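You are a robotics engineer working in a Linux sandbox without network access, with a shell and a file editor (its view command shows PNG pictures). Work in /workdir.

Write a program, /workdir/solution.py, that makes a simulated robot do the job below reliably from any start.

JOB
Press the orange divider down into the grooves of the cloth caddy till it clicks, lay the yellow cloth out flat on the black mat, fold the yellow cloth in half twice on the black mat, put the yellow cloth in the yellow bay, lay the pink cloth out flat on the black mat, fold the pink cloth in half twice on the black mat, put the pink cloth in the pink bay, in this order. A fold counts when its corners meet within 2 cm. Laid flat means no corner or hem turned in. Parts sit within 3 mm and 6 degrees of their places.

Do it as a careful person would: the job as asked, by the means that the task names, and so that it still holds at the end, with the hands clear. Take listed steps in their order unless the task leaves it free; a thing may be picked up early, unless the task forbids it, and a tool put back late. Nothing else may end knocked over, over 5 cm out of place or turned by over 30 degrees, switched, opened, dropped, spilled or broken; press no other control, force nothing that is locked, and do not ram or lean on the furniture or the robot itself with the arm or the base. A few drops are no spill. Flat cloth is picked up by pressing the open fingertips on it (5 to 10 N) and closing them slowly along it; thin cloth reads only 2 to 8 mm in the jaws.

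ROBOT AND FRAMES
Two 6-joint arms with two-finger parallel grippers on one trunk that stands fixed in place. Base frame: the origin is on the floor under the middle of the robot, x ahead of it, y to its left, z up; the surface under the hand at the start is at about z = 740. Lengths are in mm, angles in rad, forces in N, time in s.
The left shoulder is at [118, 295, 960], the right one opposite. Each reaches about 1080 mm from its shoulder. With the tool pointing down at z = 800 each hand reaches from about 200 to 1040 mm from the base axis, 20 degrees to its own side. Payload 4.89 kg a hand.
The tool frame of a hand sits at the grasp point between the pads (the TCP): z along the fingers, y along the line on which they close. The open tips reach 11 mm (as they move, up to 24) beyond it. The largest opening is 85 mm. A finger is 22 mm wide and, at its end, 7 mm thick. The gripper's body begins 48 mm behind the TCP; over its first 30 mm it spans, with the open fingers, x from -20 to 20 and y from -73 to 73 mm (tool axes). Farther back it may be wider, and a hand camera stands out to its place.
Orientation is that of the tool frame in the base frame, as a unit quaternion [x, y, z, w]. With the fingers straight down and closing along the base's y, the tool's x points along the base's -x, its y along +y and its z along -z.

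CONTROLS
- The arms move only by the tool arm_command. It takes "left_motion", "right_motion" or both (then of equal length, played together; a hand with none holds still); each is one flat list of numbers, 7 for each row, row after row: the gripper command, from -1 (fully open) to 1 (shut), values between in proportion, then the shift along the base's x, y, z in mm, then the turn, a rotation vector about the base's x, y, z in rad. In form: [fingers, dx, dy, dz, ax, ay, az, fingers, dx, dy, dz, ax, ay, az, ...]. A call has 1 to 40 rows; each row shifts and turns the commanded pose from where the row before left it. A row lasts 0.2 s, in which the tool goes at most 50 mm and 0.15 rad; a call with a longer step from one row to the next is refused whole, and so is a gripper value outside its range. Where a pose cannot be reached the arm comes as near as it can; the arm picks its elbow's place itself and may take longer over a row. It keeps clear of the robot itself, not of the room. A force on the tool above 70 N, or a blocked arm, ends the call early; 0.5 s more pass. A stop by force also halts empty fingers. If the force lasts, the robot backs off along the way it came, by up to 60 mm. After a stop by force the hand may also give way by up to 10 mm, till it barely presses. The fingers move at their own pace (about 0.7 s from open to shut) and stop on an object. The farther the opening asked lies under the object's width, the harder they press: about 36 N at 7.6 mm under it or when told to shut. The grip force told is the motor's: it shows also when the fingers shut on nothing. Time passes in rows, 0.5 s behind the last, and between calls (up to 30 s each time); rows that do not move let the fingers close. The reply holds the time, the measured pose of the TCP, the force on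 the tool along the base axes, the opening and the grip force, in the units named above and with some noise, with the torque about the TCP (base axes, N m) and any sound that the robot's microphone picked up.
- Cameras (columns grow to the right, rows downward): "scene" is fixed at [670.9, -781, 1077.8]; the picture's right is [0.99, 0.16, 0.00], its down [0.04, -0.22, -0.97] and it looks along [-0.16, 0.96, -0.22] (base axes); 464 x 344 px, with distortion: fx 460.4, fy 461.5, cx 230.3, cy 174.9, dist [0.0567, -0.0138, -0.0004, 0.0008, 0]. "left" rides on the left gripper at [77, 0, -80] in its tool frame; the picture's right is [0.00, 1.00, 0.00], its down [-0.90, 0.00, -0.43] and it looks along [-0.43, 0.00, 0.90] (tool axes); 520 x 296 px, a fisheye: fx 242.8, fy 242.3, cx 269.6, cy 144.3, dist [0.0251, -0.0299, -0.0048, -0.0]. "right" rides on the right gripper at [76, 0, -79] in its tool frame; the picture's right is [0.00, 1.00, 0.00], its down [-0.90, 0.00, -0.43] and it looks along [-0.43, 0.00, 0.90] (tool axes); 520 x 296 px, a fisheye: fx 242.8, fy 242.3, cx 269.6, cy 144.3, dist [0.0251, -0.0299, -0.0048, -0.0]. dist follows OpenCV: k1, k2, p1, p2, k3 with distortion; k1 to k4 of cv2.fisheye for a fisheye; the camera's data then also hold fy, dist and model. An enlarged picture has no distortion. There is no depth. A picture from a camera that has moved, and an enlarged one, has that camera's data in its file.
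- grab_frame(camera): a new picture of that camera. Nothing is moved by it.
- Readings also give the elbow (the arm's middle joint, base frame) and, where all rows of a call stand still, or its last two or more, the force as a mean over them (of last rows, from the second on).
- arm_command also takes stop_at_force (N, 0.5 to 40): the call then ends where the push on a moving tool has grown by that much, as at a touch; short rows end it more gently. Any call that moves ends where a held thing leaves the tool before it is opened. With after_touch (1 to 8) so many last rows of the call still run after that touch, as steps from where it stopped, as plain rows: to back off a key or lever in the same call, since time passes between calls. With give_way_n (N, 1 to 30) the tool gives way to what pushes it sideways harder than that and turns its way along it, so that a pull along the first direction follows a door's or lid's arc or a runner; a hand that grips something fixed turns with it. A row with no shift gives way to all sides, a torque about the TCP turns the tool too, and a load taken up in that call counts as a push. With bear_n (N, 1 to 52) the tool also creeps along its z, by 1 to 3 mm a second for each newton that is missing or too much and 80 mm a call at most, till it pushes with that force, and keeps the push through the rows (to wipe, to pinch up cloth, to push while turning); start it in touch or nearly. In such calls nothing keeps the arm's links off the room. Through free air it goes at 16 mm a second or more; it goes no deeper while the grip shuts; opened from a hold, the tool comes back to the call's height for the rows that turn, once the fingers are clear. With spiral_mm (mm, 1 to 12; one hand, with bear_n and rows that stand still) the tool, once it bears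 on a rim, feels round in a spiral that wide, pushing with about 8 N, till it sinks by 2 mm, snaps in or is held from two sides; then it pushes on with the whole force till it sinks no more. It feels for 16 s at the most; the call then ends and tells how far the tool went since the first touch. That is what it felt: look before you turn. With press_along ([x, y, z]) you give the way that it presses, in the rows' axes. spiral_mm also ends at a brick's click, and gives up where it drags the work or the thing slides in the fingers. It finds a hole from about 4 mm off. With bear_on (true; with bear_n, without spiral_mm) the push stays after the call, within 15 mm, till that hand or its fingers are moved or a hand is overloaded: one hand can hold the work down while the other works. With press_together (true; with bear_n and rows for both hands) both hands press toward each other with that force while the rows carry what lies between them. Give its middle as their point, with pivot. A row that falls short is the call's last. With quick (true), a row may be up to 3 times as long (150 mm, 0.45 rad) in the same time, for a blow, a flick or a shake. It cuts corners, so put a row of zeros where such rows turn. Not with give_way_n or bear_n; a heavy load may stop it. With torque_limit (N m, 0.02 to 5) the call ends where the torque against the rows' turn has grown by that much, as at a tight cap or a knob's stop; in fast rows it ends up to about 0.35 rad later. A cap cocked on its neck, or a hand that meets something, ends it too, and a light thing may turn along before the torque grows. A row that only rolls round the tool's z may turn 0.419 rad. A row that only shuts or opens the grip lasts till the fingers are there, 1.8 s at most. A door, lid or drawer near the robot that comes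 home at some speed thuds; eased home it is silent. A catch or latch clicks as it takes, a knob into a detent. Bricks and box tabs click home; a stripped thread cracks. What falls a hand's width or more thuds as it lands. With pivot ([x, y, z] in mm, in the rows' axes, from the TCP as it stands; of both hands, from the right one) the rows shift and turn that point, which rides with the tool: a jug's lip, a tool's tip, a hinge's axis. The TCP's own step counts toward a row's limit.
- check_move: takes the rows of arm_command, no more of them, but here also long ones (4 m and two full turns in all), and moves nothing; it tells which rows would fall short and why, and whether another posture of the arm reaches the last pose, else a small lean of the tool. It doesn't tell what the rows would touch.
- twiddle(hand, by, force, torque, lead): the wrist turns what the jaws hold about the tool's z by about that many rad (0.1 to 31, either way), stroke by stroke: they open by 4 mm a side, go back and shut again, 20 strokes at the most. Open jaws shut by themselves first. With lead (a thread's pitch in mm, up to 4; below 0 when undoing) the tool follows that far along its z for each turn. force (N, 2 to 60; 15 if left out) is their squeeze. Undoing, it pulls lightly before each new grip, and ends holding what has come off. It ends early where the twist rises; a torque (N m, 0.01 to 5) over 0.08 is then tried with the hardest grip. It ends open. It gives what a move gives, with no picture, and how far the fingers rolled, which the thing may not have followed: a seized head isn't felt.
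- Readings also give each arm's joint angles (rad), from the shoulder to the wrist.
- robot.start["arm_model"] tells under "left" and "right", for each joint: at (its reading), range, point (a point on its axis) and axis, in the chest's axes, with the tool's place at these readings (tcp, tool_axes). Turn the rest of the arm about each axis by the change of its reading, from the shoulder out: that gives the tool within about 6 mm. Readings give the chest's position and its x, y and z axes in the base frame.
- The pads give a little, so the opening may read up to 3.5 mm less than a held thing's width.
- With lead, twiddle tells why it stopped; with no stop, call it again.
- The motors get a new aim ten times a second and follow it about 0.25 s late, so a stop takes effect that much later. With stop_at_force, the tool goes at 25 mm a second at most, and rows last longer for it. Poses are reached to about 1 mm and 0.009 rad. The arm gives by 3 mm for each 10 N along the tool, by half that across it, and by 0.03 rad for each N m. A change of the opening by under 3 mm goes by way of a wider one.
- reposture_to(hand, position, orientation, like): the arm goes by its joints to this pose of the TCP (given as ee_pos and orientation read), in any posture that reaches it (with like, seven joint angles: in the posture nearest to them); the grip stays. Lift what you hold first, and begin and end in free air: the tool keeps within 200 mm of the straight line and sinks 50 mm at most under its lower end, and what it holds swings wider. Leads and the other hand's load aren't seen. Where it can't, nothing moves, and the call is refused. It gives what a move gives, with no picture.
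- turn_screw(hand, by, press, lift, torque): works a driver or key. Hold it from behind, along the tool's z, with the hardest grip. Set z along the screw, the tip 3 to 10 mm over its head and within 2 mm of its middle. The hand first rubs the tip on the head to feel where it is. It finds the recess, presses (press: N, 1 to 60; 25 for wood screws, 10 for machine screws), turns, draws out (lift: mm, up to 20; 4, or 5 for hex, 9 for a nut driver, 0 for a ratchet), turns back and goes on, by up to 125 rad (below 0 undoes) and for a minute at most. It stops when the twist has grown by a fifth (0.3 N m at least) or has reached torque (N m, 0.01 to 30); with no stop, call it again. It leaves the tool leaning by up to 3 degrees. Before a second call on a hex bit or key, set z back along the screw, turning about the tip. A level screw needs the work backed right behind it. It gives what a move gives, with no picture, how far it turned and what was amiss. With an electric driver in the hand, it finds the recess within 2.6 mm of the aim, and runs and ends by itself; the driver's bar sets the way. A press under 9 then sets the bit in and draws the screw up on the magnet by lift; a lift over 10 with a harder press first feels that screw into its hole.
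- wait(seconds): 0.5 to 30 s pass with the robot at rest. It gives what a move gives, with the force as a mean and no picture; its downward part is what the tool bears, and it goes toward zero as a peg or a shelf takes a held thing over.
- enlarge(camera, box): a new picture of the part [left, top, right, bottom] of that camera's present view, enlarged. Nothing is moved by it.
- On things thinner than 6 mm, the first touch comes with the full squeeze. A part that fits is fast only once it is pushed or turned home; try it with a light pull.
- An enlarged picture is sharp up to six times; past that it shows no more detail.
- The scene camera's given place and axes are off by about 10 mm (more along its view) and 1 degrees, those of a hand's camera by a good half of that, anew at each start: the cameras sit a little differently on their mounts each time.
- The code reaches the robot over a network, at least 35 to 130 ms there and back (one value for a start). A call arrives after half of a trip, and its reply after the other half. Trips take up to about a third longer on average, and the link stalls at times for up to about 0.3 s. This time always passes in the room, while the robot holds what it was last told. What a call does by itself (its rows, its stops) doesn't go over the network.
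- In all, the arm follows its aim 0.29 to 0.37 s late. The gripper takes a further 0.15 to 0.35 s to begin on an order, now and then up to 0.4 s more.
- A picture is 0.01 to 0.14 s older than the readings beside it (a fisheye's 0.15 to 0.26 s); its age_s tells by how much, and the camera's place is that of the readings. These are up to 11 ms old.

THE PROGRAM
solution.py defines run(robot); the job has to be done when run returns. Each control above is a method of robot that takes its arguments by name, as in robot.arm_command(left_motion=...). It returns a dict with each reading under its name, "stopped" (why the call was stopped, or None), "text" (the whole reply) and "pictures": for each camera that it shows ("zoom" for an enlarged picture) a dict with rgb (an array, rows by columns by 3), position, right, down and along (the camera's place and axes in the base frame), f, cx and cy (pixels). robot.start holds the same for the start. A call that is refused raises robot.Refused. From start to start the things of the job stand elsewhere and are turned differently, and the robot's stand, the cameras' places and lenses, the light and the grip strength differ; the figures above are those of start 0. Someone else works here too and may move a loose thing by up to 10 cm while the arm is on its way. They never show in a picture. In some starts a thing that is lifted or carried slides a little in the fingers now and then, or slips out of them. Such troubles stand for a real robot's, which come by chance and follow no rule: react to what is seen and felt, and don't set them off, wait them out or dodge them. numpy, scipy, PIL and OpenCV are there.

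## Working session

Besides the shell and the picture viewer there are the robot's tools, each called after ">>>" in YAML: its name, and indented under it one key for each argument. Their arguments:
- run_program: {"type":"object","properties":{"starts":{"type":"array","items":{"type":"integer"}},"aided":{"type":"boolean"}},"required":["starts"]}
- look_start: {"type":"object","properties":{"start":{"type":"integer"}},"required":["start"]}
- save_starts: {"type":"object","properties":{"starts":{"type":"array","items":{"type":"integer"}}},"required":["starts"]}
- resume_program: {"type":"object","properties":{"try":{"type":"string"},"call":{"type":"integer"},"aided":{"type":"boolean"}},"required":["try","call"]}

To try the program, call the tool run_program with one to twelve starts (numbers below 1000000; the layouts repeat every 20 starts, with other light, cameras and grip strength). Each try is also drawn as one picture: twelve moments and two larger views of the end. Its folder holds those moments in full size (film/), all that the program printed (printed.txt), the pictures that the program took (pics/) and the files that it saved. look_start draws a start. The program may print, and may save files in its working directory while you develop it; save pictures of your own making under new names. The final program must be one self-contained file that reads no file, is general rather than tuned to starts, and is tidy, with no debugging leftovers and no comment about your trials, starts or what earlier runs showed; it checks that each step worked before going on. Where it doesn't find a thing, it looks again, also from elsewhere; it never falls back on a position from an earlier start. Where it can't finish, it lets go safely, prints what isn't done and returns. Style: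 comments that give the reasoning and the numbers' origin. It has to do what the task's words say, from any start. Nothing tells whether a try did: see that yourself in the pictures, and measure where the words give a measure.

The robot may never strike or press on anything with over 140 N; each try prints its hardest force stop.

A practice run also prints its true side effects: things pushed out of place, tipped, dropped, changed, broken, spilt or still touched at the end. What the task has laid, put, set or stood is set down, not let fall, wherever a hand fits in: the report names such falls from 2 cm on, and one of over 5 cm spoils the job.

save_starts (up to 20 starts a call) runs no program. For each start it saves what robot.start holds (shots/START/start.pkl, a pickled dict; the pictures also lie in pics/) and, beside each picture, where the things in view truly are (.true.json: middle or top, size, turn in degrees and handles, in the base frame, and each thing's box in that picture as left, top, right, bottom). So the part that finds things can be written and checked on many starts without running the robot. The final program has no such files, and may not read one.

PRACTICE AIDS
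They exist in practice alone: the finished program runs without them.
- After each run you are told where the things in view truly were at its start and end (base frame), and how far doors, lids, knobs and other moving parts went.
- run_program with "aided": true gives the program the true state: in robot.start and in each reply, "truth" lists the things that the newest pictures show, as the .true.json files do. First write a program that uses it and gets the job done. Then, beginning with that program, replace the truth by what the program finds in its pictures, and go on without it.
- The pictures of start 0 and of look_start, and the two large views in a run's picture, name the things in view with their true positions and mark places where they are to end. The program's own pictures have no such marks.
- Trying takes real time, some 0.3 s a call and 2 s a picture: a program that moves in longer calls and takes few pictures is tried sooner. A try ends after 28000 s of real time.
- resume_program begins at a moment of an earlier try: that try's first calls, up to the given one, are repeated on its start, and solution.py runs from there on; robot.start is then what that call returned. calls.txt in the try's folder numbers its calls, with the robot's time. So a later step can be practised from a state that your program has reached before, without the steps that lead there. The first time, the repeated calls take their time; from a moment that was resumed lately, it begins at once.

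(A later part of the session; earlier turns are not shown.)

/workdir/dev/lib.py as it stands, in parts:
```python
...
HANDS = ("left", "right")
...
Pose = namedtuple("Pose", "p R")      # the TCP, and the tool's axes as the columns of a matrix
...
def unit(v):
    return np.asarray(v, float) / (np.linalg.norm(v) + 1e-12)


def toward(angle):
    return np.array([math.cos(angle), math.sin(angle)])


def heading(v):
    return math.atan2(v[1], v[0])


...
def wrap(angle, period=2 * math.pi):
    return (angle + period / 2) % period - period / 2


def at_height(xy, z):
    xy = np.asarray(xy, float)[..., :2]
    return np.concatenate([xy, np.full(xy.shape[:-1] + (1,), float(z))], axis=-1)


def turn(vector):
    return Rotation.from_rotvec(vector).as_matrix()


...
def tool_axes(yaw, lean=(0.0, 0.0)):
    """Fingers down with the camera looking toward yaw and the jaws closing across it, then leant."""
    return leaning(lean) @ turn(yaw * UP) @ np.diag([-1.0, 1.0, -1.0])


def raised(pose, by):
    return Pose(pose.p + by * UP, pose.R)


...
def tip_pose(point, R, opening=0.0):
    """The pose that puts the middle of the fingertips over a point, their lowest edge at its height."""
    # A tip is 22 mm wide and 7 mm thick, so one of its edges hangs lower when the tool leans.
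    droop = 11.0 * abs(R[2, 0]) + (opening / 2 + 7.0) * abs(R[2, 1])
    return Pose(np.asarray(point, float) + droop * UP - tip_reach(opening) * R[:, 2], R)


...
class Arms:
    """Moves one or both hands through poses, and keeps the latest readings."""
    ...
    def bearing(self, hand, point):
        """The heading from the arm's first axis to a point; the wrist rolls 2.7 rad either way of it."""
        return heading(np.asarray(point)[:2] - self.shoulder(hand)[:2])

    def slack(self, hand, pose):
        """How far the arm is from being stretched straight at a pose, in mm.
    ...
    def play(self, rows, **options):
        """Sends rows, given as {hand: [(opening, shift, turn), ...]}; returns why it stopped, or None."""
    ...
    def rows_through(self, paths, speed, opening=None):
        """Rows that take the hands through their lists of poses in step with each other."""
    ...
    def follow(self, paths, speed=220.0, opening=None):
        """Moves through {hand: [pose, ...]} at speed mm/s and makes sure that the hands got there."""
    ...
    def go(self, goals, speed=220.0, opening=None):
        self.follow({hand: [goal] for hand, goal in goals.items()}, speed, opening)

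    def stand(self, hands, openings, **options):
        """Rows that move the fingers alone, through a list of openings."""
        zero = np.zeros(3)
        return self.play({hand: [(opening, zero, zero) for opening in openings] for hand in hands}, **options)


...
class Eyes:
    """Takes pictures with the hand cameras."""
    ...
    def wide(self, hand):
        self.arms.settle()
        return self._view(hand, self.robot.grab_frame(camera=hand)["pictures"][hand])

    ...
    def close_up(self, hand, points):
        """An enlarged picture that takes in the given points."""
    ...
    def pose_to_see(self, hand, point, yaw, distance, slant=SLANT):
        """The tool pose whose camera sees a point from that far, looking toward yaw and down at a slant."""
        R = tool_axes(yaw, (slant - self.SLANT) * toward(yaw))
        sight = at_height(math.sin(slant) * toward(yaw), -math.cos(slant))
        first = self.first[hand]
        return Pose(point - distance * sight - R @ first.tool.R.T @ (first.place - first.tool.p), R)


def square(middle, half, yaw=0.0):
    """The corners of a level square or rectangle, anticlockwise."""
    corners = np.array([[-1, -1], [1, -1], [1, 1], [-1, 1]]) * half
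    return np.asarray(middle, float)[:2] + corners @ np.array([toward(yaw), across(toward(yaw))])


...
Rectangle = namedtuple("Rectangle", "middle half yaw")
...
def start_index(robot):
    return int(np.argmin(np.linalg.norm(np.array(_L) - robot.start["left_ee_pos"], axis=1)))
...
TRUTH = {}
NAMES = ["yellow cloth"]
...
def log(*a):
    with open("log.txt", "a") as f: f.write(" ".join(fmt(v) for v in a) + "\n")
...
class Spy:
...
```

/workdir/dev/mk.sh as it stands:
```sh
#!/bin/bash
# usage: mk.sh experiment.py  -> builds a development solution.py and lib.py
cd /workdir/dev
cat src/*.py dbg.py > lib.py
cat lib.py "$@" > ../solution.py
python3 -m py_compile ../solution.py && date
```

```bash
cd /workdir/dev; cat src/b_camera.py; cat src/c_survey.py
```

```text
# ----------------------------------------------------------------------------------------------
# Cameras
# ----------------------------------------------------------------------------------------------

def told_axes(picture):
    return np.column_stack([picture[name] for name in ("right", "down", "along")])


class View:
    """A picture from a hand camera, with the geometry to go between its pixels and the base frame."""

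    def __init__(self, picture, mount, tool, opening):
        self.picture, self.tool, self.opening = picture, tool, opening
        self.rgb = picture["rgb"]
        self.focal = np.array([picture["f"], picture.get("fy", picture["f"])], float)
        self.centre = np.array([picture["cx"], picture["cy"]], float)
        self.remount(mount)

    def remount(self, mount):
        """mount holds the way from the TCP to the camera (mm) and its twist (rad), in its told axes."""
        self.mount, told = mount, told_axes(self.picture)
        self.place = self.tool.p + told @ mount[:3]
        self.axes = told @ turn(mount[3:])

    def pixels(self, points):
        local = (np.asarray(points, float) - self.place) @ self.axes
        side, depth = local[..., :2], local[..., 2:]
        if self.picture.get("model") != "fisheye":
            return self.centre + self.focal * side / np.maximum(depth, 1e-3)
        radius = np.linalg.norm(side, axis=-1, keepdims=True) + 1e-9
        angle = np.minimum(np.arctan2(radius, depth), 1.3)      # the lens law turns back beyond its rim
        law = 1 + sum(k * angle ** (2 * n + 2) for n, k in enumerate(self.picture["dist"]))
        return self.centre + self.focal * side * angle * law / radius

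    def rays(self, pixels):
        """Lines of sight of an enlarged picture, which has no distortion."""
        return at_height((np.asarray(pixels, float) - self.centre) / self.focal, 1.0) @ self.axes.T

    def on_plane(self, pixels, z):
        rays = self.rays(pixels)
        return (self.place + rays * (z - self.place[2]) / rays[..., 2:])[..., :2]

    def unblocked(self):
        """The pixels that show the room rather than this hand's own gripper or the lens's rim."""
        free = np.ones(self.rgb.shape[:2], np.uint8)
        half, tip = self.opening / 2, tip_reach(self.opening)
        # Boxes in the tool frame, a few mm larger than the fingers, their links and the body.
        boxes = [((-42, 42), (-45, 45), (-75, -42))]
        for side in (-1, 1):
            boxes.append(((-16, 16), (side * (half - 5), side * (half + 20)), (-30, tip + 5)))
            boxes.append(((-25, 25), (side * (half - 15), side * 80), (-75, tip - 32)))
        for box in boxes:
            corners = np.array(list(itertools.product(*(np.linspace(*span, 3) for span in box))))
            outline = np.clip(self.pixels(self.tool.p + corners @ self.tool.R.T), -9999, 9999)
            cv2.fillConvexPoly(free, cv2.convexHull(outline.astype(np.int32)), 0)
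        if self.picture.get("model") == "fisheye":
            rows, columns = np.indices(free.shape)
            free[np.hypot(columns - self.centre[0], rows - self.centre[1]) > self.focal[0]] = 0
        return free > 0


class Plan:
    """A view redrawn as a map of a level plane: columns run along x and rows along y."""

    def __init__(self, view, z, middle, half, cell=1.0):
        self.view, self.z, self.cell = view, z, cell
        self.origin = np.asarray(middle, float)[:2] - half
        count = int(2 * half / cell) + 1
        cells = np.stack(np.meshgrid(np.arange(count), np.arange(count)), axis=-1)
        source = view.pixels(at_height(self.points(cells), z)).astype(np.float32)
        self.rgb = cv2.remap(view.rgb, source, None, cv2.INTER_LINEAR)
        self.seen = cv2.remap(view.unblocked().astype(np.uint8) * 255, source, None, cv2.INTER_LINEAR) == 255

    def points(self, cells):
        return self.origin + self.cell * np.asarray(cells, float)

    def cells(self, points):
        return (np.asarray(points, float)[..., :2] - self.origin) / self.cell

    def sample(self, image, points):
        return sample(image, self.cells(points))


def sample(image, pixels):
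    """An image's values between its pixels; zero outside it."""
    pixels = np.asarray(pixels, float)
    flat = pixels.reshape(-1, 2)
    values = ndimage.map_coordinates(np.asarray(image, np.float32), [flat[:, 1], flat[:, 0]], order=1)
    return values.reshape(pixels.shape[:-1])


class Eyes:
    """Takes pictures with the hand cameras."""

    # The open fingers hide the picture's lower part; the middle of the rest lies 13 degrees
    # from the fingers' direction, so an upright hand looks down at that slant.
    SLANT = math.radians(13)

    def __init__(self, robot, arms):
        self.robot, self.arms = robot, arms
        self.mount, self.first = {}, {}
        for hand in HANDS:
            picture = robot.grab_frame(camera=hand)["pictures"][hand]
            way = told_axes(picture).T @ (picture["position"] - arms.pose(hand).p)
            self.mount[hand] = np.concatenate([way, np.zeros(3)])
            self.first[hand] = self._view(hand, picture)

    def _view(self, hand, picture):
        return View(picture, self.mount[hand], self.arms.pose(hand), self.arms.width(hand))

    def wide(self, hand):
        self.arms.settle()
        return self._view(hand, self.robot.grab_frame(camera=hand)["pictures"][hand])

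    def expected(self, hand, tool):
        """The geometry of the whole fisheye view as it would be from a tool pose."""
        first = self.first[hand]
        swing = tool.R @ first.tool.R.T
        picture = dict(first.picture, **{name: swing @ first.picture[name] for name in ("right", "down", "along")})
        return View(picture, self.mount[hand], tool, self.arms.width(hand))

    def close_up(self, hand, points):
        """An enlarged picture that takes in the given points."""
        self.arms.settle()
        whole = self.expected(hand, self.arms.pose(hand))
        pixels = whole.pixels(points)
        size = np.array(whole.rgb.shape[1::-1])
        # The enlarged picture is square and takes its scale from the box's width.
        side = np.minimum(max(np.ptp(pixels, axis=0).max(), 80), size)
        low = np.clip((pixels.min(axis=0) + pixels.max(axis=0) - side) / 2, 0, size - side)
        reply = self.robot.enlarge(camera=hand, box=[int(value) for value in (*low, *(low + side))])
        return self._view(hand, reply["pictures"]["zoom"])

    def pose_to_see(self, hand, point, yaw, distance, slant=SLANT):
        """The tool pose whose camera sees a point from that far, looking toward yaw and down at a slant."""
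        R = tool_axes(yaw, (slant - self.SLANT) * toward(yaw))
        sight = at_height(math.sin(slant) * toward(yaw), -math.cos(slant))
        first = self.first[hand]
        return Pose(point - distance * sight - R @ first.tool.R.T @ (first.place - first.tool.p), R)


def square(middle, half, yaw=0.0):
    """The corners of a level square or rectangle, anticlockwise."""
    corners = np.array([[-1, -1], [1, -1], [1, 1], [-1, 1]]) * half
    return np.asarray(middle, float)[:2] + corners @ np.array([toward(yaw), across(toward(yaw))])


# ----------------------------------------------------------------------------------------------
# Colours, the mat and the caddy
# ----------------------------------------------------------------------------------------------

TABLE_GUESS = 740.0     # from the task's words; the calibration measures it
# Hue (degrees), how far it may stray, and least saturation, once the table is made neutral grey.
# Bare wood has nearly the hue of the yellow, but a saturation of only 0.5.
COLOURS = {"yellow": (46, 12, 0.55), "pink": (-18, 20, 0.22), "orange": (21, 8, 0.5)}
Rectangle = namedtuple("Rectangle", "middle half yaw")


def neutral_colour(view):
    """The camera's colour cast. Most of what lies before the robot is white, grey or black."""
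    plan = Plan(view, TABLE_GUESS, view.tool.p, 350, 5)
    rgb = plan.rgb[plan.seen].astype(float)
    rgb = rgb[(rgb.max(axis=1) < 250) & (rgb.min(axis=1) > 25)]
    return np.median(rgb / rgb.mean(axis=1, keepdims=True), axis=0)


def balanced(rgb, neutral):
    return cv2.GaussianBlur((rgb / neutral).astype(np.float32), (0, 0), 0.6)


def colour_mask(rgb, neutral, colour):
    middle, stray, least = COLOURS[colour]
    hue, saturation, value = cv2.split(cv2.cvtColor(balanced(rgb, neutral), cv2.COLOR_RGB2HSV))
    return (np.abs(wrap(hue - middle, 360)) < stray) & (saturation > least) & (value > 20)


def colourfulness(rgb, neutral):
    return np.ptp(balanced(rgb, neutral), axis=2)


def blobs(mask, least):
    """The connected parts of a mask that have at least so many pixels, the largest first."""
    count, labels, stats, _ = cv2.connectedComponentsWithStats(mask.astype(np.uint8))
    sizes = stats[:, cv2.CC_STAT_AREA]
    return [labels == n for n in sorted(range(1, count), key=lambda n: -sizes[n]) if sizes[n] >= least]


def box_round(plan, mask):
    """The smallest rectangle round a mask, and the share of it that the mask fills."""
    middle, size, degrees = cv2.minAreaRect(np.argwhere(mask)[:, ::-1].astype(np.float32))
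    size = np.array(size) + 1
    return Rectangle(plan.points(middle), size * plan.cell / 2, math.radians(degrees)), mask.sum() / size.prod()


def whole_table(view, z=TABLE_GUESS):
    return Plan(view, z, view.tool.p[:2] + [150, 0], 650, 3.0)


def spot_mat(view, neutral):
    """The black mat, roughly: a dark grey rectangle with room for a spread cloth."""
    plan = whole_table(view)
    _, saturation, value = cv2.split(cv2.cvtColor(balanced(plan.rgb, neutral), cv2.COLOR_RGB2HSV))
    dark = plan.seen & (saturation < 0.2) & (value < 0.5 * np.percentile(value[plan.seen], 75))
    # Opening cuts off the narrow shadows that may join it.
    for blob in blobs(cv2.morphologyEx(dark.astype(np.uint8), cv2.MORPH_OPEN, np.ones((15, 15))), 9000):
        box, fill = box_round(plan, blob)
        if fill > 0.85 and 160 < box.half.min() and box.half.max() < 260:
            return box
    return None


def spot_bays(view, neutral):
    """The two bay floors, roughly: evenly coloured squares side by side, unlike the wrinkled cloths."""
    plan = whole_table(view)
    value = balanced(plan.rgb, neutral).max(axis=2)
    found = {"yellow": [], "pink": []}
    for colour, floors in found.items():
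        for blob in blobs(colour_mask(plan.rgb, neutral, colour) & plan.seen, 1500):
            box, fill = box_round(plan, blob)
            inner = value[ndimage.binary_erosion(blob, iterations=4)]
            if fill > 0.88 and 55 < box.half.min() and box.half.max() < 100 and inner.std() < 0.08 * inner.mean():
                floors.append(box)
    for yellow, pink in itertools.product(found["yellow"], found["pink"]):
        if abs(np.linalg.norm(yellow.middle - pink.middle) - 2 * Caddy.PATCH_OFFSET) < 30:
            return Caddy((yellow.middle + pink.middle) / 2, heading(yellow.middle - pink.middle))
    return None


class Caddy:
    """Where the caddy stands. Its axis points from the pink bay to the yellow one; the grooves lie across its middle."""

    HALF = np.array([198.0, 99.0])      # outside, along and across the axis
    FLOOR, RIM = 4.0, 40.0              # heights over the table
    BAY_OFFSET, BAY_HALF = 98.0, 94.0   # from the caddy's middle to a bay's middle; half a bay's inside
    PATCH_OFFSET, PATCH_HALF = 100.0, 80.0      # the same for the coloured patch on a bay's floor

    def __init__(self, middle, yaw):
        self.middle, self.yaw = np.asarray(middle, float), yaw

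    def outward(self, colour):
        return toward(self.yaw) * (1 if colour == "yellow" else -1)

    def bay(self, colour):
        return self.middle + self.BAY_OFFSET * self.outward(colour)


def edge_pixels(view, image, box, z, search):
    """For each side of a level rectangle, the pixels near it where the image rises most going inward."""
    corners, free = square(*box), view.unblocked()
    offsets = np.arange(-search, search + 0.01, 0.25)
    sides = []
    for start, end in zip(corners, np.roll(corners, -1, axis=0)):
        inward = across(unit(end - start))
        stations = start + np.linspace(0.08, 0.92, 30)[:, None] * (end - start)
        scans = view.pixels(at_height(stations[:, None] + offsets[:, None] * inward, z))
        rise = ndimage.gaussian_filter1d(sample(image, scans), 4, axis=1, order=1, mode="nearest")
        good = (sample(free, scans).min(axis=1) > 0.99) & (rise.max(axis=1) > 1.0)
        sides.append(scans[np.arange(len(scans)), rise.argmax(axis=1)][good])
    return sides


def edge_errors(view, sides, box, z):
    """How far those pixels, laid on the plane, miss the rectangle's sides, in mm."""
    corners = square(*box)
    return np.concatenate([(view.on_plane(pixels, z) - start) @ across(unit(end - start))
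                           for pixels, start, end in zip(sides, corners, np.roll(corners, -1, axis=0))])


def fit_edges(views, images, layout, guess, z, calibrate):
    """Fits the level rectangles that layout(values) gives to their edges in views of one camera.

    With calibrate the camera's mount is fitted too: only the true one makes the edges fall in the
    same place from every side. Returns the values and the mount."""
    def place_cameras(values):
        for view in views:
            view.remount(values[count:] if calibrate else view.mount)

    def errors(values):
        place_cameras(values)
        return np.concatenate([edge_errors(view, sides, box, z) for view, found in zip(views, edges)
                               for sides, box in zip(found, layout(values))])

    count = len(guess)
    values = np.concatenate([guess, views[0].mount if calibrate else []])
    for search in (19.0, 6.0, 3.0):     # first as wide as an uncalibrated camera may be off, then narrowly
        edges = [[edge_pixels(view, image, box, z, search) for box in layout(values)]
                 for view, image in zip(views, images)]
        if len(errors(values)) < 75 * len(views) * len(layout(values)):
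            raise Trouble("too little of the outline is in sight")
        values = least_squares(errors, values, loss="cauchy", f_scale=search / 5, x_scale="jac", max_nfev=40).x
        misses = np.abs(errors(values))
    log("fit_edges", values, np.percentile(misses, [50, 85]))
    if np.percentile(misses, 85) > 1.5:
        raise Trouble("the outline does not fit")
    return values[:count], views[0].mount


def fit_mat(views, mat, table):
    """The mat's exact place and the camera's mount, from views of the bare mat from several sides."""
    def layout(values):
        return [Rectangle(values[:2], values[2:4], values[4])]

    images = [-view.rgb.mean(axis=2) for view in views]
    values, mount = fit_edges(views, images, layout, [*mat.middle, *mat.half, mat.yaw], table, True)
    return layout(values)[0], mount


def fit_caddy(views, neutral, caddy, table):
    """The caddy's exact place from its floor patches; from three views or more also the camera's mount."""
    def layout(values):
        placed, scale = Caddy(values[:2], values[2]), values[3]
        return [Rectangle(placed.middle + scale * Caddy.PATCH_OFFSET * placed.outward(colour),
                          scale * Caddy.PATCH_HALF, placed.yaw) for colour in ("yellow", "pink")]

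    images = [colourfulness(view.rgb, neutral) for view in views]
    values, mount = fit_edges(views, images, layout, [*caddy.middle, caddy.yaw, 1.0], table + Caddy.FLOOR,
                              len(views) >= 3)
    return Caddy(values[:2], values[2]), mount
```

```bash
cd /workdir/dev; cat dbg.py; cat x.py; cat e5.py; cat mont.py; ls ../runs
```

```text
# ---- development only ----
import time, pickle, os
_L = [[436.7, 448.2, 1047.8], [493.1, 585.8, 988.6], [411.3, 499.3, 1044.5], [466.9, 559.4, 1011.8], [433.0, 485.6, 1080.8], [392.5, 511.4, 1013.6], [436.9, 638.6, 1019.3], [499.0, 604.6, 983.6], [450.2, 514.6, 1058.0], [343.8, 497.7, 1066.5], [420.5, 447.7, 1072.9], [453.5, 604.3, 989.5], [425.9, 505.8, 1071.2], [348.3, 521.9, 1087.3], [412.4, 475.4, 1016.3], [476.6, 524.7, 1040.1], [416.8, 522.2, 1000.6], [454.1, 486.3, 1071.6], [391.8, 445.6, 1076.5], [451.8, 513.0, 1087.0]]
_AM = {'left': {'point': [[60.0, 420.0, 0.0]]}, 'right': {'point': [[60.0, -420.0, 0.0]]}}

def start_index(robot):
    return int(np.argmin(np.linalg.norm(np.array(_L) - robot.start["left_ee_pos"], axis=1)))
_T0 = time.time()
TRUTH = {}
NAMES = ["yellow cloth"]
_N = [0]
_NOW = [0.0]
def fmt(v):
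    if isinstance(v, (float, np.floating)): return f"{v:.2f}"
    if isinstance(v, np.ndarray): return str(np.round(v, 2 if np.abs(v).max(initial=0) < 10 else 1).tolist())
    return str(v)
def log(*a):
    with open("log.txt", "a") as f: f.write(" ".join(fmt(v) for v in a) + "\n")
def _note(r):
    for t in r.get("truth", []) or []:
        TRUTH[t["name"]] = t
        if t["name"] in NAMES:
            if "own_corners" in t: log("      TRUE", t["name"], np.array(t["own_corners"]).astype(int).tolist(), "top", int(t["top_z"]), "open", t["lies_open"], {k: v for k, v in t.items() if k not in ("name", "own_corners", "top_z", "lies_open", "corners")})
            else: log("      TRUE", t["name"], t.get("centre"), t.get("yaw"), t.get("tilt"), t.get("foot_top_z"))
class Spy:
    def __init__(self, robot):
        self._r = robot; self.start = dict(robot.start); self.Refused = robot.Refused; self.n = 0
        if "left_ee_pos" not in self.start: self.start = dict(robot.wait(seconds=0.5)); self.n = 1
        self.start.setdefault("arm_model", _AM)
        _note(self.start)
    def __getattr__(self, name):
        fn = getattr(self._r, name)
        def call(**kw):
            self.n += 1
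            try: r = fn(**kw)
            except self.Refused as e:
                log("    REFUSED", name, e); raise
            if "time_s" in r:
                _NOW[0] = r["time_s"]
                s = f"    #{self.n} [{r['time_s']:.0f}s real {time.time()-_T0:.0f}]"
                for h in HANDS:
                    if h + "_motion" in kw or kw.get("hand") == h:
                        s += f" {h[0].upper()} n={len(kw.get(h+'_motion',[]))//7} p={r[h+'_ee_pos']} F={r.get(h+'_mean force', r[h+'_ft_force'])} w={r[h+'_width']} g={r[h+'_gripper_force']}"
                ex = {k: v for k, v in r.items() if not (k.startswith(("left_", "right_", "left j", "right j", "chest", "stopped")) or k in ("text", "time_s", "truth", "pictures"))}
                log(s, ("STOP " + r["stopped"][:130]) if r["stopped"] else "", ex or "")
            elif name == "check_move":
                if "every row" not in r["text"]: log("    check", r["text"][:200])
            else: _note(r)
            return r
        return call
_view0 = Eyes._view
def _view(self, hand, picture):
    v = _view0(self, hand, picture)
    os.makedirs("v", exist_ok=True)
    _N[0] += 1
    name = f"v/{_N[0]:03d}_{hand[0]}"
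    cv2.imwrite(name + ".png", picture["rgb"][:, :, ::-1])
    pickle.dump(({k: x for k, x in picture.items() if k != "rgb"}, self.mount[hand].copy(), tuple(v.tool), v.opening, dict(TRUTH)), open(name + ".pkl", "wb"))
    log("    view", name)
    v.name = name
    return v
Eyes._view = _view
_SC = {}
def side(robot, P, half=200):
    if "p" not in _SC: _SC["p"] = robot.grab_frame(camera="scene")["pictures"]["scene"]
    pic = _SC["p"]
    d = np.array(P, float) - pic["position"]; z = d @ pic["along"]
    u, v = pic["cx"] + pic["f"] * (d @ pic["right"]) / z, pic["cy"] + pic["f"] * (d @ pic["down"]) / z
    r = half * pic["f"] / z
    try: rr = robot.enlarge(camera="scene", box=[int(max(0, u - r)), int(max(0, v - .74 * r)), int(min(464, u + r)), int(min(344, v + .74 * r))])
    except robot.Refused: return
    _N[0] += 1
    os.makedirs("v", exist_ok=True)
    cv2.imwrite(f"v/{_N[0]:03d}_s.png", rr["pictures"]["zoom"]["rgb"][:, :, ::-1])
    log("    view", f"v/{_N[0]:03d}_s")
def load_view(path):
    path = path[:-4] if path.endswith((".png", ".pkl")) else path
    pic, mount, tool, opening, truth = pickle.load(open(path + ".pkl", "rb"))
    pic["rgb"] = cv2.imread(path + ".png")[:, :, ::-1].copy()
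    if not mount.any(): mount = np.concatenate([told_axes(pic).T @ (pic["position"] - tool[0]), np.zeros(3)])
    v = View(pic, mount, Pose(*tool), opening); v.truth = truth; v.name = path; v.mount0 = mount
    return v

class X:
    """experiment helper"""
    def __init__(self, robot, cal=True):
        self.k = start_index(robot) if "left_ee_pos" in robot.start else -1
        self.robot = robot = Spy(robot)
        self.arms = arms = Arms(robot); self.eyes = eyes = Eyes(robot, arms); self.table = 740.0
        self.neutral = {h: neutral_colour(eyes.first[h]) for h in HANDS}
        self.mat = Rectangle(np.array([730., 330]), np.array([200., 200]), 0)
        if cal:
            V = []
            for yaw in (1.25, -1.25, -0.2):
                g = {"left": eyes.pose_to_see("left", np.array([730, 330, 740.]), yaw, 500, .3)}
                if not V: g["right"] = Pose(np.array([450, -150, 1050.]), tool_axes(0.6))
                arms.go(g); V.append(eyes.close_up("left", at_height(square((730, 330), 215), 740)))
            self.mat, eyes.mount["left"] = fit_mat(V, self.mat, 740.3)
    def top(self, c=(720, 420), half=400, d=600):
        self.arms.go({"left": self.eyes.pose_to_see("left", at_height(c, 740), 0.0, d)}, opening=85)
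        return self.eyes.close_up("left", at_height(square(c, np.array([min(half, 260), half])), 740))
    def cloth(self, colour="yellow"):
        C = np.array(TRUTH[colour + " cloth"]["own_corners"])[:, :2]
        c = (C.min(0) + C.max(0)) / 2
        v = self.top(c, max(230, np.ptp(C, axis=0).max() / 2 + 110), 540)
        self.plan = p = Plan(v, 741, c, 350)
        self.mask = blobs(colour_mask(p.rgb, self.neutral["left"], colour) & (p.points(np.stack(np.meshgrid(*[np.arange(len(p.rgb))] * 2), -1))[..., 1] > 100), 100)[0]
        return np.array(TRUTH[colour + " cloth"]["own_corners"])[:, :2]
    def inward(self, c):
        P = self.plan.points(np.argwhere(self.mask)[:, ::-1])
        near = P[np.linalg.norm(P - c, axis=1) < 28]
        return unit((near if len(near) else P).mean(0) - c)
    def yaw_for(self, hand, c, closing):
        b = self.arms.bearing(hand, c)
        return b + wrap(heading(closing) - math.pi / 2 - b, math.pi)
    def pinch(self, grips, w, force=7, steps=3):
        a = self.arms
        a.follow({h: [tip_pose(at_height(xy, self.table + 70), R, w)] for h, (xy, R) in grips.items()}, opening=w)
        a.follow({h: [tip_pose(at_height(xy, self.table + 5), R, w)] for h, (xy, R) in grips.items()}, speed=120)
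        a.stand(list(grips), [w] * 4 + list(np.linspace(w, 0, steps + 1)[1:]) + [0], bear_n=force, press_along=[0, 0, -1])
    def truth(self):
        self.robot.grab_frame(camera="scene")

def run(robot):
    x = X(robot); a = x.arms; k = x.k
    mode, dist, w = [("slide", 16, 3), ("slide", 16, 6), ("slide", 26, 4), ("pinch", 25, 24), ("pinch", 25, 36), ("pinch", 18, 30)][k]
    log("VARIANT", mode, dist, w)
    mid = np.array([715, 325.])
    T = mid + 150 * np.array([[-1, 1], [-1, -1], [1, -1], [1, 1]])
    for i in (2, 1, 3, 0, 2, 1):
        C = x.cloth()
        u = x.inward(C[i]); ut = unit(mid - T[i])
        p, q = C[i] + dist * u, T[i] + dist * ut
        dy = wrap(heading(ut) - heading(u))
        yaw = x.yaw_for("left", p, toward(heading(u) + dy / 2)) - dy / 2
        R0, R1 = tool_axes(yaw), tool_axes(yaw + dy)
        log("corner", i, C[i], u, "->", T[i])
        if mode == "slide":
            a.go({"left": tip_pose(at_height(p, 810), R0)}, opening=0)
            a.go({"left": tip_pose(at_height(p, 745), R0)}, speed=120)
            a.stand(["left"], [0] * 4, bear_n=w)
            z = a.aim["left"].p[2]
            a.play(a.rows_through({"left": [Pose(at_height(q, z), R1)]}, 110), bear_n=w)
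        else:
            x.pinch({"left": (p, R0)}, w)
            a.follow({"left": [tip_pose(at_height(p, 760), R0), tip_pose(at_height(q, 760), R1), tip_pose(at_height(q, 748), R1)]}, speed=130)
            a.stand(["left"], [40])
        a.go({"left": raised(a.aim["left"], 60)})
    x.cloth()
import sys, cv2, numpy as np, glob, os
def montage(files, out, cols=3, w=520, h=None):
    ims = []
    files = [f for f in files if not isinstance(f, str) or os.path.exists(f)]
    for f in files:
        im = cv2.imread(f) if isinstance(f, str) else f
        s = w / im.shape[1]
        if h and im.shape[0] * s > h: s = h / im.shape[0]
        im = cv2.resize(im, None, fx=s, fy=s, interpolation=cv2.INTER_AREA if s < 1 else cv2.INTER_CUBIC)
        if isinstance(f, str): cv2.putText(im, os.path.basename(f)[:-4], (4, 14), 0, 0.45, (0, 255, 0), 1)
        ims.append(im[:, :w])
    rows = []
    for i in range(0, len(ims), cols):
        r = ims[i:i + cols]
        H = max(x.shape[0] for x in r)
        r = [np.pad(x, ((0, H - x.shape[0]), (0, w - x.shape[1]), (0, 0))) for x in r]
        r += [np.zeros_like(r[0])] * (cols - len(r))
        rows.append(np.hstack(r))
    cv2.imwrite(out, np.vstack(rows))
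if __name__ == "__main__":
    cols, w = int(sys.argv[1]), int(sys.argv[2])
    montage(sys.argv[3:], "/workdir/dev/m.png", cols, w, w)
002_start0
003_start0
004_start0
004_start1
004_start2
004_start3
004_start4
004_start5
005_start1
005_start11
005_start19
005_start3
006_start1
006_start11
006_start19
006_start3
007_start11
007_start19
007_start3
008_start0
008_start1
008_start2
008_start3
008_start4
008_start5
```

```bash
cd /workdir; cat runs/008_start1/log.txt | cut -c1-260 | tail -70; cat runs/008_start1/calls.txt | tail -50 | cut -c1-120; ls runs/008_start1 runs/008_start1/v
```

```text
    #9 [12s real 17] L n=8 p=[665.0, 344.7, 1143.6] F=[0.5, -0.7, -0.7] w=85.1 g=0.1  
    #10 [13s real 18]  
      TRUE yellow cloth [[554, 775, 747], [554, 568, 744], [705, 582, 741], [712, 776, 741]] top 796 open 0.36 {'centre': [630.0, 671.0, 755.0]}
    view v/005_l
fit_edges [730.7, 329.8, 159.7, 159.7, -0.0, 3.7, -57.3, -14.2, -0.0, -0.0, 0.0] [0.05, 0.21]
VARIANT slide 16 6
    #12 [16s real 21] L n=8 p=[587.1, 673.7, 1185.1] F=[0.0, -0.9, 0.7] w=85.1 g=0.1  
    #13 [17s real 23]  
      TRUE yellow cloth [[554, 775, 747], [554, 568, 744], [705, 582, 741], [712, 776, 741]] top 796 open 0.36 {'centre': [630.0, 671.0, 755.0]}
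    view v/006_l
corner 2 [705.0, 582.0] [-0.76, 0.65] -> [865.0, 175.0]
    #15 [20s real 28] L n=9 p=[691.8, 592.0, 833.1] F=[-0.2, 0.7, -0.5] w=0.0 g=24.5  
    #16 [21s real 31] L n=3 p=[691.8, 592.2, 768.4] F=[0.3, -0.5, -0.3] w=0.0 g=24.1  
    #17 [23s real 36] L n=4 p=[691.9, 592.2, 767.0] F=[-0.62, -0.13, 4.91] w=0.0 g=24.5  
    #18 [27s real 55] L n=20 p=[853.8, 186.7, 767.3] F=[0.4, 1.2, 5.0] w=0.0 g=23.9  
    #19 [28s real 59] L n=2 p=[853.0, 185.6, 823.7] F=[-0.4, -0.3, -0.1] w=0.0 g=24.4  
    #20 [33s real 62] L n=16 p=[587.9, 672.4, 1184.6] F=[0.0, 0.0, 0.1] w=84.7 g=0.1  
    #21 [34s real 64]  
      TRUE yellow cloth [[660, 518, 747], [612, 232, 743], [858, 174, 741], [880, 471, 741]] top 776 open 0.81 {'centre': [765.0, 338.0, 746.0]}
    view v/007_l
corner 1 [612.0, 232.0] [0.53, 0.85] -> [565.0, 175.0]
    #23 [37s real 69] L n=13 p=[620.0, 244.5, 833.6] F=[-0.7, -0.1, -0.4] w=0.1 g=24.8  
    #24 [39s real 70] L n=3 p=[620.1, 244.5, 768.0] F=[-1.1, -0.5, -0.2] w=0.1 g=24.9  
    #25 [40s real 74] L n=4 p=[620.2, 244.4, 765.5] F=[-0.92, 0.18, 4.32] w=0.1 g=24.4  
    #26 [42s real 79] L n=4 p=[578.0, 187.6, 765.3] F=[0.6, 0.4, 6.4] w=0.1 g=24.7  
    #27 [43s real 81] L n=2 p=[576.8, 186.3, 823.0] F=[-0.5, 0.0, -1.6] w=0.1 g=24.7  
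    #28 [45s real 83] L n=10 p=[699.1, 346.6, 1185.4] F=[0.1, 0.0, 1.3] w=85.5 g=0.0  
    #29 [46s real 85]  
      TRUE yellow cloth [[581, 469, 749], [567, 173, 743], [865, 152, 745], [879, 449, 741]] top 749 open 1.00 {'centre': [727.0, 307.0, 741.0]}
    view v/008_l
corner 3 [879.0, 449.0] [-0.74, -0.68] -> [865.0, 475.0]
    #31 [50s real 89] L n=10 p=[865.6, 437.1, 833.0] F=[0.5, 0.2, -0.5] w=0.0 g=24.2  
    #32 [51s real 91] L n=3 p=[864.5, 437.4, 768.2] F=[-0.2, 0.9, 0.2] w=0.0 g=23.9  
    #33 [52s real 95] L n=4 p=[865.0, 437.3, 765.3] F=[-1.23, -0.13, 5.09] w=0.0 g=24.2  
    #34 [53s real 97] L n=2 p=[853.9, 463.6, 765.3] F=[0.6, -0.6, 5.2] w=0.0 g=24.4  
    #35 [54s real 99] L n=2 p=[852.3, 463.8, 822.0] F=[0.2, 0.3, -0.2] w=0.0 g=25.1  
    #36 [57s real 102] L n=10 p=[676.1, 312.4, 1185.2] F=[-0.2, 0.0, 0.1] w=85.1 g=0.0  
    #37 [58s real 103]  
      TRUE yellow cloth [[572, 469, 749], [581, 172, 743], [878, 176, 743], [867, 476, 741]] top 750 open 1.00 {'centre': [729.0, 320.0, 742.0]}
    view v/009_l
corner 0 [572.0, 469.0] [0.72, -0.69] -> [565.0, 475.0]
    #39 [61s real 108] L n=9 p=[584.3, 456.9, 833.4] F=[-0.2, 0.4, -0.5] w=0.1 g=25.0  
    #40 [62s real 110] L n=3 p=[584.6, 457.7, 768.8] F=[-0.1, 0.4, -0.5] w=0.1 g=24.8  
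    #41 [64s real 114] L n=4 p=[584.7, 457.9, 765.3] F=[-0.76, -0.04, 4.07] w=0.1 g=25.0  
    #42 [65s real 117] L n=1 p=[576.8, 462.9, 765.5] F=[0.4, -0.1, 4.7] w=0.1 g=25.5  
    #43 [66s real 119] L n=2 p=[575.6, 464.7, 823.7] F=[-0.3, 0.1, -0.5] w=0.1 g=25.0  
    #44 [69s real 123] L n=10 p=[677.8, 324.7, 1186.9] F=[0.0, 0.1, -0.2] w=84.8 g=0.0  
    #45 [70s real 125]  
      TRUE yellow cloth [[564, 474, 745], [578, 175, 743], [875, 179, 744], [867, 476, 741]] top 748 open 1.00 {'centre': [726.0, 323.0, 741.0]}
    view v/010_l
corner 2 [875.0, 179.0] [-0.72, 0.7] -> [865.0, 175.0]
    #47 [73s real 129] L n=10 p=[861.0, 190.1, 831.7] F=[0.8, 0.2, -0.8] w=0.2 g=25.3  
    #48 [74s real 131] L n=3 p=[864.0, 191.1, 769.9] F=[-0.2, -1.0, 0.2] w=0.2 g=24.9  
    #49 [76s real 136] L n=4 p=[864.3, 190.9, 765.4] F=[-0.6, 0.44, 3.9] w=0.2 g=25.8  
    #50 [77s real 138] L n=1 p=[854.6, 186.6, 765.4] F=[0.8, 1.6, 6.0] w=0.2 g=24.9  
    #51 [78s real 141] L n=2 p=[853.2, 186.6, 821.4] F=[0.4, -0.5, 1.0] w=0.2 g=24.6  
    #52 [80s real 144] L n=10 p=[674.9, 327.1, 1186.8] F=[-0.3, -0.2, -0.8] w=85.2 g=0.1  
    #53 [82s real 146]  
      TRUE yellow cloth [[564, 474, 745], [578, 175, 743], [871, 177, 746], [867, 475, 741]] top 751 open 1.00 {'centre': [725.0, 322.0, 742.0]}
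    view v/011_l
corner 1 [578.0, 175.0] [0.71, 0.71] -> [565.0, 175.0]
    #55 [84s real 150] L n=9 p=[588.4, 185.8, 833.9] F=[0.3, 0.2, 0.8] w=0.0 g=24.5  
    #56 [86s real 152] L n=3 p=[588.7, 187.1, 768.6] F=[0.4, 0.3, -0.8] w=0.0 g=24.6  
    #57 [87s real 157] L n=4 p=[588.8, 186.9, 765.4] F=[-1.07, 0.34, 4.66] w=0.0 g=24.9  
    #58 [88s real 159] L n=1 p=[577.3, 185.4, 765.3] F=[1.6, 0.1, 5.1] w=0.0 g=25.2  
    #59 [89s real 161] L n=2 p=[576.0, 186.3, 823.7] F=[-0.2, -0.1, 0.0] w=0.0 g=24.7  
    #60 [92s real 164] L n=10 p=[672.3, 326.9, 1185.6] F=[0.8, 0.7, -1.0] w=84.8 g=0.0  
    #61 [93s real 166]  
      TRUE yellow cloth [[565, 475, 746], [567, 175, 743], [868, 171, 745], [864, 471, 741]] top 746 open 1.00 {'centre': [721.0, 319.0, 741.0]}
    view v/012_l
13 17.0 s wait
14 17.1 s enlarge
15 19.9 s arm_command
16 21.2 s arm_command
17 22.7 s arm_command
18 27.4 s arm_command
19 28.5 s arm_command
20 32.6 s arm_command
21 33.8 s wait
22 33.8 s enlarge
23 37.3 s arm_command
24 38.6 s arm_command
25 40.1 s arm_command
26 41.6 s arm_command
27 42.7 s arm_command
28 45.4 s arm_command
29 46.5 s wait
30 46.6 s enlarge
31 49.5 s arm_command
32 50.8 s arm_command
33 52.3 s arm_command
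34 53.4 s arm_command
35 54.5 s arm_command
36 57.2 s arm_command
37 58.4 s wait
38 58.4 s enlarge
39 61.1 s arm_command
40 62.4 s arm_command
41 63.9 s arm_command
42 64.8 s arm_command
43 65.9 s arm_command
44 68.6 s arm_command
45 69.8 s wait
46 69.8 s enlarge
47 72.9 s arm_command
48 74.2 s arm_command
49 75.7 s arm_command
50 76.6 s arm_command
51 77.7 s arm_command
52 80.4 s arm_command
53 81.6 s wait
54 81.6 s enlarge
55 84.2 s arm_command
56 85.5 s arm_command
57 87.0 s arm_command
58 87.9 s arm_command
59 89.0 s arm_command
60 91.7 s arm_command
61 92.9 s wait
62 92.9 s enlarge
runs/008_start1:
calls.txt
film
film.png
log.txt
pics
printed.txt
solution.py
v

runs/008_start1/v:
001_l.pkl
001_l.png
002_r.pkl
002_r.png
003_l.pkl
003_l.png
004_l.pkl
004_l.png
005_l.pkl
005_l.png
006_l.pkl
006_l.png
007_l.pkl
007_l.png
008_l.pkl
008_l.png
009_l.pkl
009_l.png
010_l.pkl
010_l.png
011_l.pkl
011_l.png
012_l.pkl
012_l.png
```

View /workdir/dev/m.png

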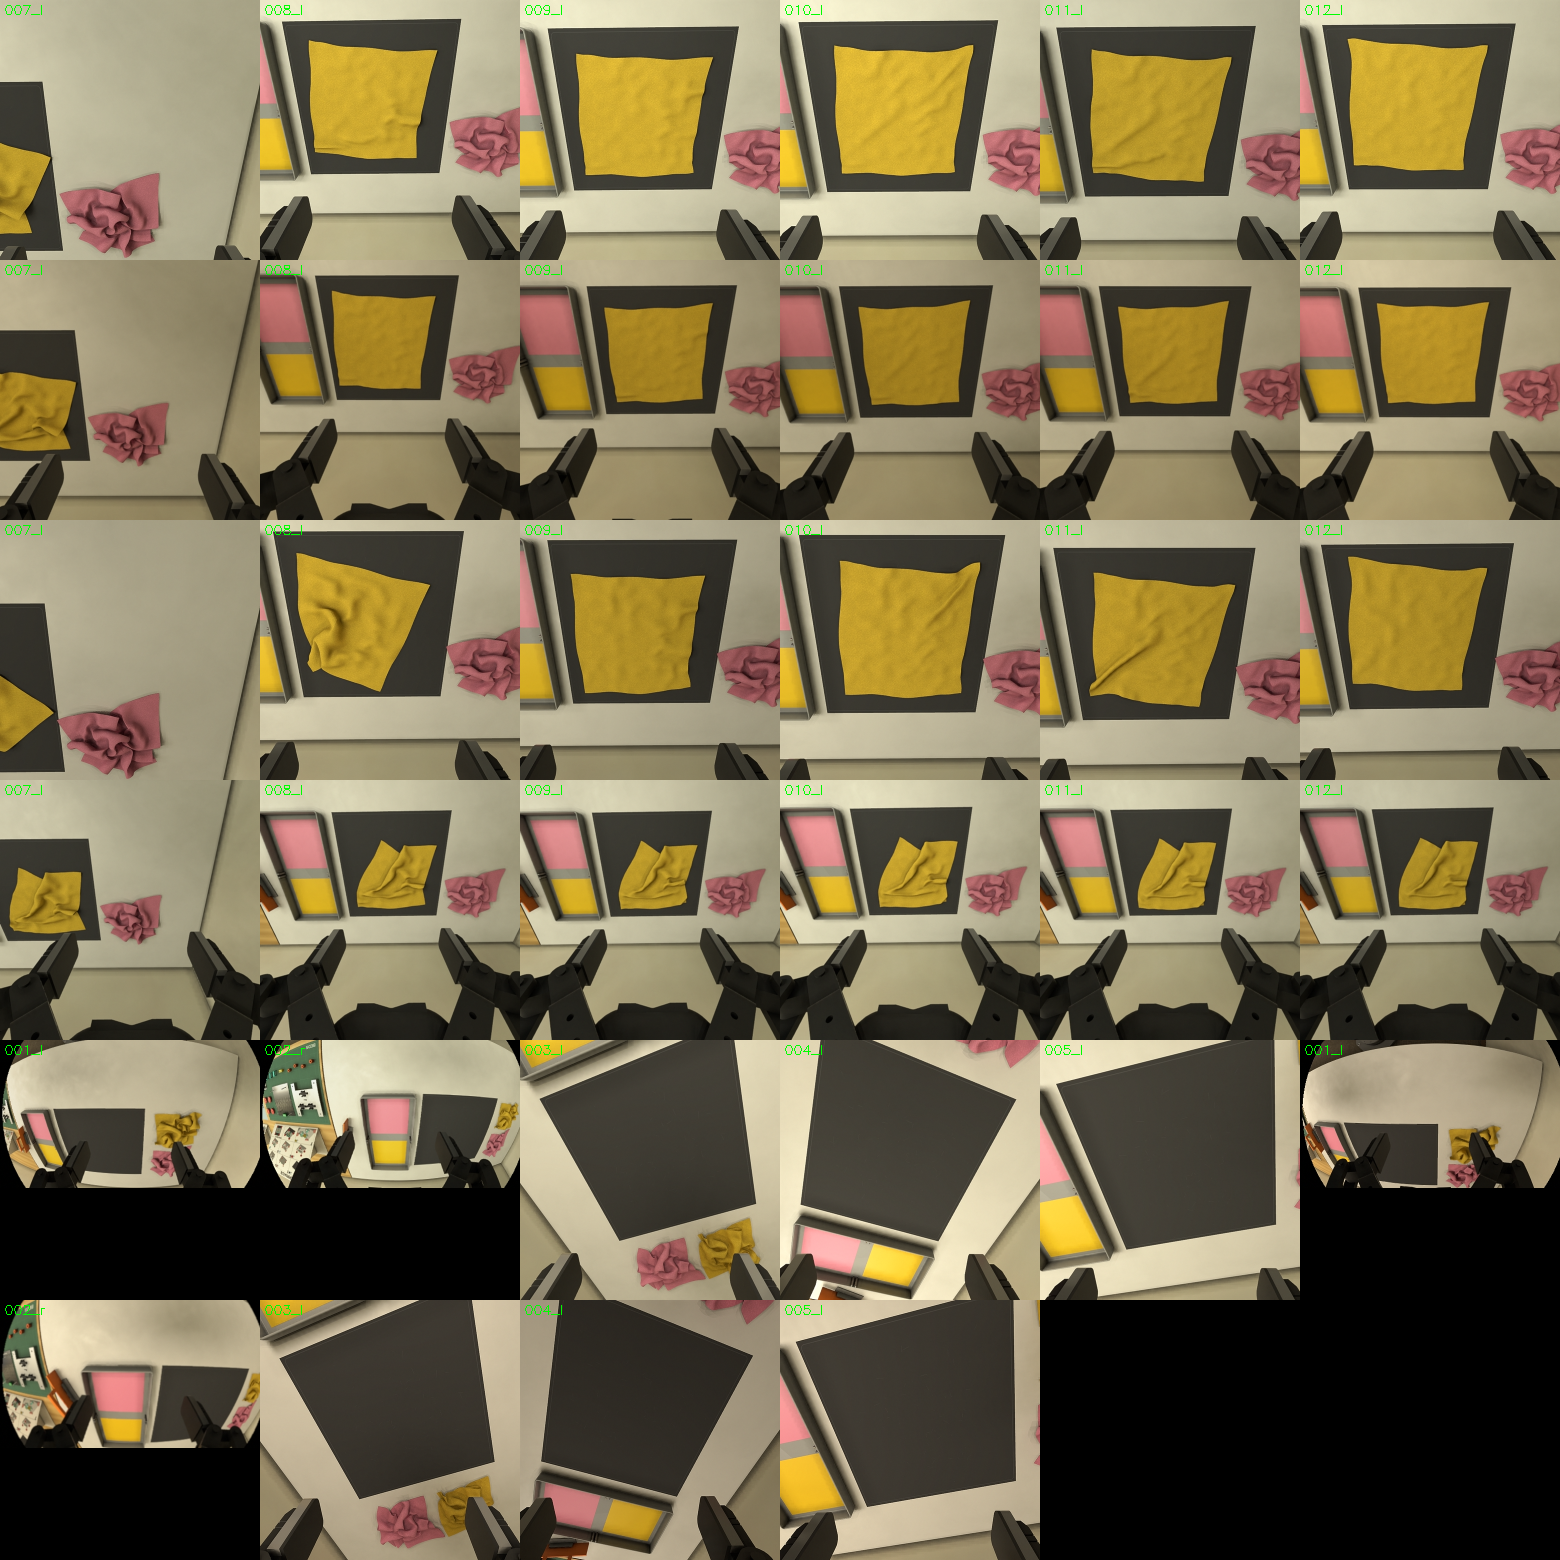

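```bash
cd /workdir/dev; cat > x.py <<'EOF'

def touch_pose(point, R, opening=0.0):
    """low edge of the tips at the point"""
    p = tip_pose(point, R, opening)
    k = np.clip(R[2, 0] / 0.3, -1, 1)
    return Pose(p.p + at_height(7.0 * k * R[:2, 0], 0), R)

class X:
    """experiment helper"""
    def __init__(self, robot):
        self.k = start_index(robot) if "left_ee_pos" in robot.start else -1
        self.robot = robot = Spy(robot)
        self.arms = arms = Arms(robot); self.eyes = eyes = Eyes(robot, arms); self.table = 740.0
        self.mat = Rectangle(np.array([730., 330]), np.array([200., 200]), 0)
        self.park = Pose(np.array([480, -60, 1000.]), tool_axes(0.8))
    def top(self, c=(698, 298), half=200, d=480, yaw=0.0):
        self.arms.go({"right": self.park}, opening=85)
        self.arms.go({"left": self.eyes.pose_to_see("left", at_height(c, 740), yaw, d)}, opening=85)
        self.eyes.close_up("left", at_height(square(c, half), 740))
        return self.corners()
    def corners(self):
        return np.array(TRUTH[NAMES[0]]["own_corners"], float)[:, :2]
    def yaw_for(self, hand, c, closing):
        b = self.arms.bearing(hand, c)
        return b + wrap(heading(closing) - math.pi / 2 - b, math.pi)
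    def slide(self, p, u, q, ut, force=6):
        a = self.arms
        dy = wrap(heading(ut) - heading(u))
        yaw = self.yaw_for("left", p, toward(heading(u) + dy / 2)) - dy / 2
        R0, R1 = tool_axes(yaw), tool_axes(yaw + dy)
        a.go({"left": tip_pose(at_height(p, 810), R0)}, opening=0)
        a.go({"left": tip_pose(at_height(p, 744), R0)}, speed=150)
        a.stand(["left"], [0] * 4, bear_n=force)
        z = a.aim["left"].p[2]
        a.play(a.rows_through({"left": [Pose(at_height(q, z), R1)]}, 110), bear_n=force)
        a.go({"left": raised(a.aim["left"], 90)})
    def flatten(self, mid=(698, 298)):
        mid = np.array(mid, float)
        T = mid + 150 * np.array([[-1, 1], [-1, -1], [1, -1], [1, 1]])
        self.arms.go({"right": self.park})
        C = np.array([[554, 775], [554, 568], [705, 582], [712, 776.]])
        for n, i in enumerate((2, 1, 3, 0, 2, 1, 3)):
            if np.linalg.norm(C[i] - T[i]) < 6: continue
            u = unit([-0.76, 0.65]) if n == 0 else unit(C.mean(0) - C[i])
            ut = unit(mid - T[i])
            self.slide(C[i] + 16 * u, u, T[i] + 16 * ut, ut)
            self.robot.grab_frame(camera="left")
            C = self.corners()
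        return C
    def pinch(self, grips, w, force=7, steps=3, z=0):
        a = self.arms
        a.follow({h: [touch_pose(at_height(xy, self.table + 80), R, w)] for h, (xy, R) in grips.items()}, opening=w)
        a.follow({h: [touch_pose(at_height(xy, self.table + 4 + z), R, w)] for h, (xy, R) in grips.items()}, speed=130)
        a.stand(list(grips), [w] * 5, bear_n=force, press_along=[0, 0, -1])
        a.stand(list(grips), list(np.linspace(w, 0, steps + 1)[1:]) + [0], bear_n=force, press_along=[0, 0, -1])
    def arc(self, p, R0, q, R1, height, release, n=16):
        spin = Rotation.from_matrix(R1 @ R0.T).as_rotvec()
        out = []
        for t in np.linspace(0, 1, n + 1)[1:]:
            s = (1 - math.cos(math.pi * t)) / 2
            s = 0.5 * s + 0.5 * t
            out.append(touch_pose(at_height(p + s * (q - p), self.table + height * math.sin(math.pi * t) + release * t), turn(spin * t) @ R0))
        return out
    def side(self, P, half=230):
        side(self.robot, P, half)
EOF
cat > e6.py <<'EOF'

def run(robot):
    x = X(robot); a = x.arms; k = x.k
    dist, w, spin, back = [(25, 24, 0, 0), (25, 24, .8, 0), (25, 24, 1.57, 0), (28, 36, 0, 0), (28, 36, .8, 0), (28, 36, 1.57, 0),
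                           (16, 30, 0, 0), (16, 30, .8, 0), (16, 30, 1.57, 0), (25, 30, 0, .5), (25, 30, .8, .5), (12, 30, .8, .5)][k]
    log("VARIANT", dist, w, spin, back)
    x.flatten()
    C = x.top()
    mid = C.mean(0)
    pt = lambda i: C[i] + dist * unit(mid - C[i])
    q = math.pi / 4
    G = {"right": (pt(0), tool_axes(q, 0.45 * toward(q))), "left": (pt(3), tool_axes(-q))}
    E = {"right": (pt(1), tool_axes(q - spin, (0, back))), "left": (pt(2), tool_axes(-q + spin, (0, back)))}
    log("slack", a.slack("right", touch_pose(at_height(G["right"][0], 740), G["right"][1])))
    a.go({"left": touch_pose(at_height(G["left"][0], 850), G["left"][1])})
    x.pinch(G, w)
    paths = {h: x.arc(*G[h], *E[h], 105, 12) for h in G}
    a.follow({h: p[:8] for h, p in paths.items()}, speed=130)
    x.eyes.wide("left"); x.eyes.wide("right")
    a.follow({h: p[8:] for h, p in paths.items()}, speed=130)
    x.eyes.wide("left"); x.eyes.wide("right")
    a.stand(HANDS, [30, 30])
    a.go({h: raised(a.aim[h], 100) for h in HANDS}, speed=120)
    C = x.top()
    log("RESULT fold1", C[0] - C[1], C[3] - C[2])
    # fold 2, two hands, near end to far end
    y0 = (C[0][1] + C[1][1]) / 2; y1 = (C[2][1] + C[3][1]) / 2
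    xa, xb = max(C[0][0], C[1][0]), min(C[2][0], C[3][0])
    lean = 0.35
    Rr, Rl = tool_axes(2 * q, (0, lean + .1)), tool_axes(-2 * q, (0, -lean))
    G = {"right": (np.array([xa + 24, y0 + 18]), Rr), "left": (np.array([xa + 24, y0 + 125]), Rl)}
    E = {"right": (np.array([xb - 24, y1 + 18]), tool_axes(2 * q, (0, .55))), "left": (np.array([xb - 24, y1 + 125]), Rl)}
    if k % 2:
        G = {"left": (np.array([xa + 24, y0 + 65]), tool_axes(-2 * q))}
        E = {"left": (np.array([xb - 24, y1 + 65]), tool_axes(-2 * q))}
    a.go({"left": touch_pose(at_height(G["left"][0], 850), G["left"][1])})
    x.pinch(G, 32, z=2)
    paths = {h: x.arc(*G[h], *E[h], 105, 16) for h in G}
    a.follow({h: p[:8] for h, p in paths.items()}, speed=130)
    x.eyes.wide("left"); x.side([700, 220, 800])
    a.follow({h: p[8:] for h, p in paths.items()}, speed=130)
    a.stand(list(G), [30, 30])
    a.go({h: raised(a.aim[h], 100) for h in G}, speed=120)
    C = x.top()
    log("RESULT fold2", C - C[2])
EOF
./mk.sh x.py e6.py
```

```text
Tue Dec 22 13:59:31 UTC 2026
```

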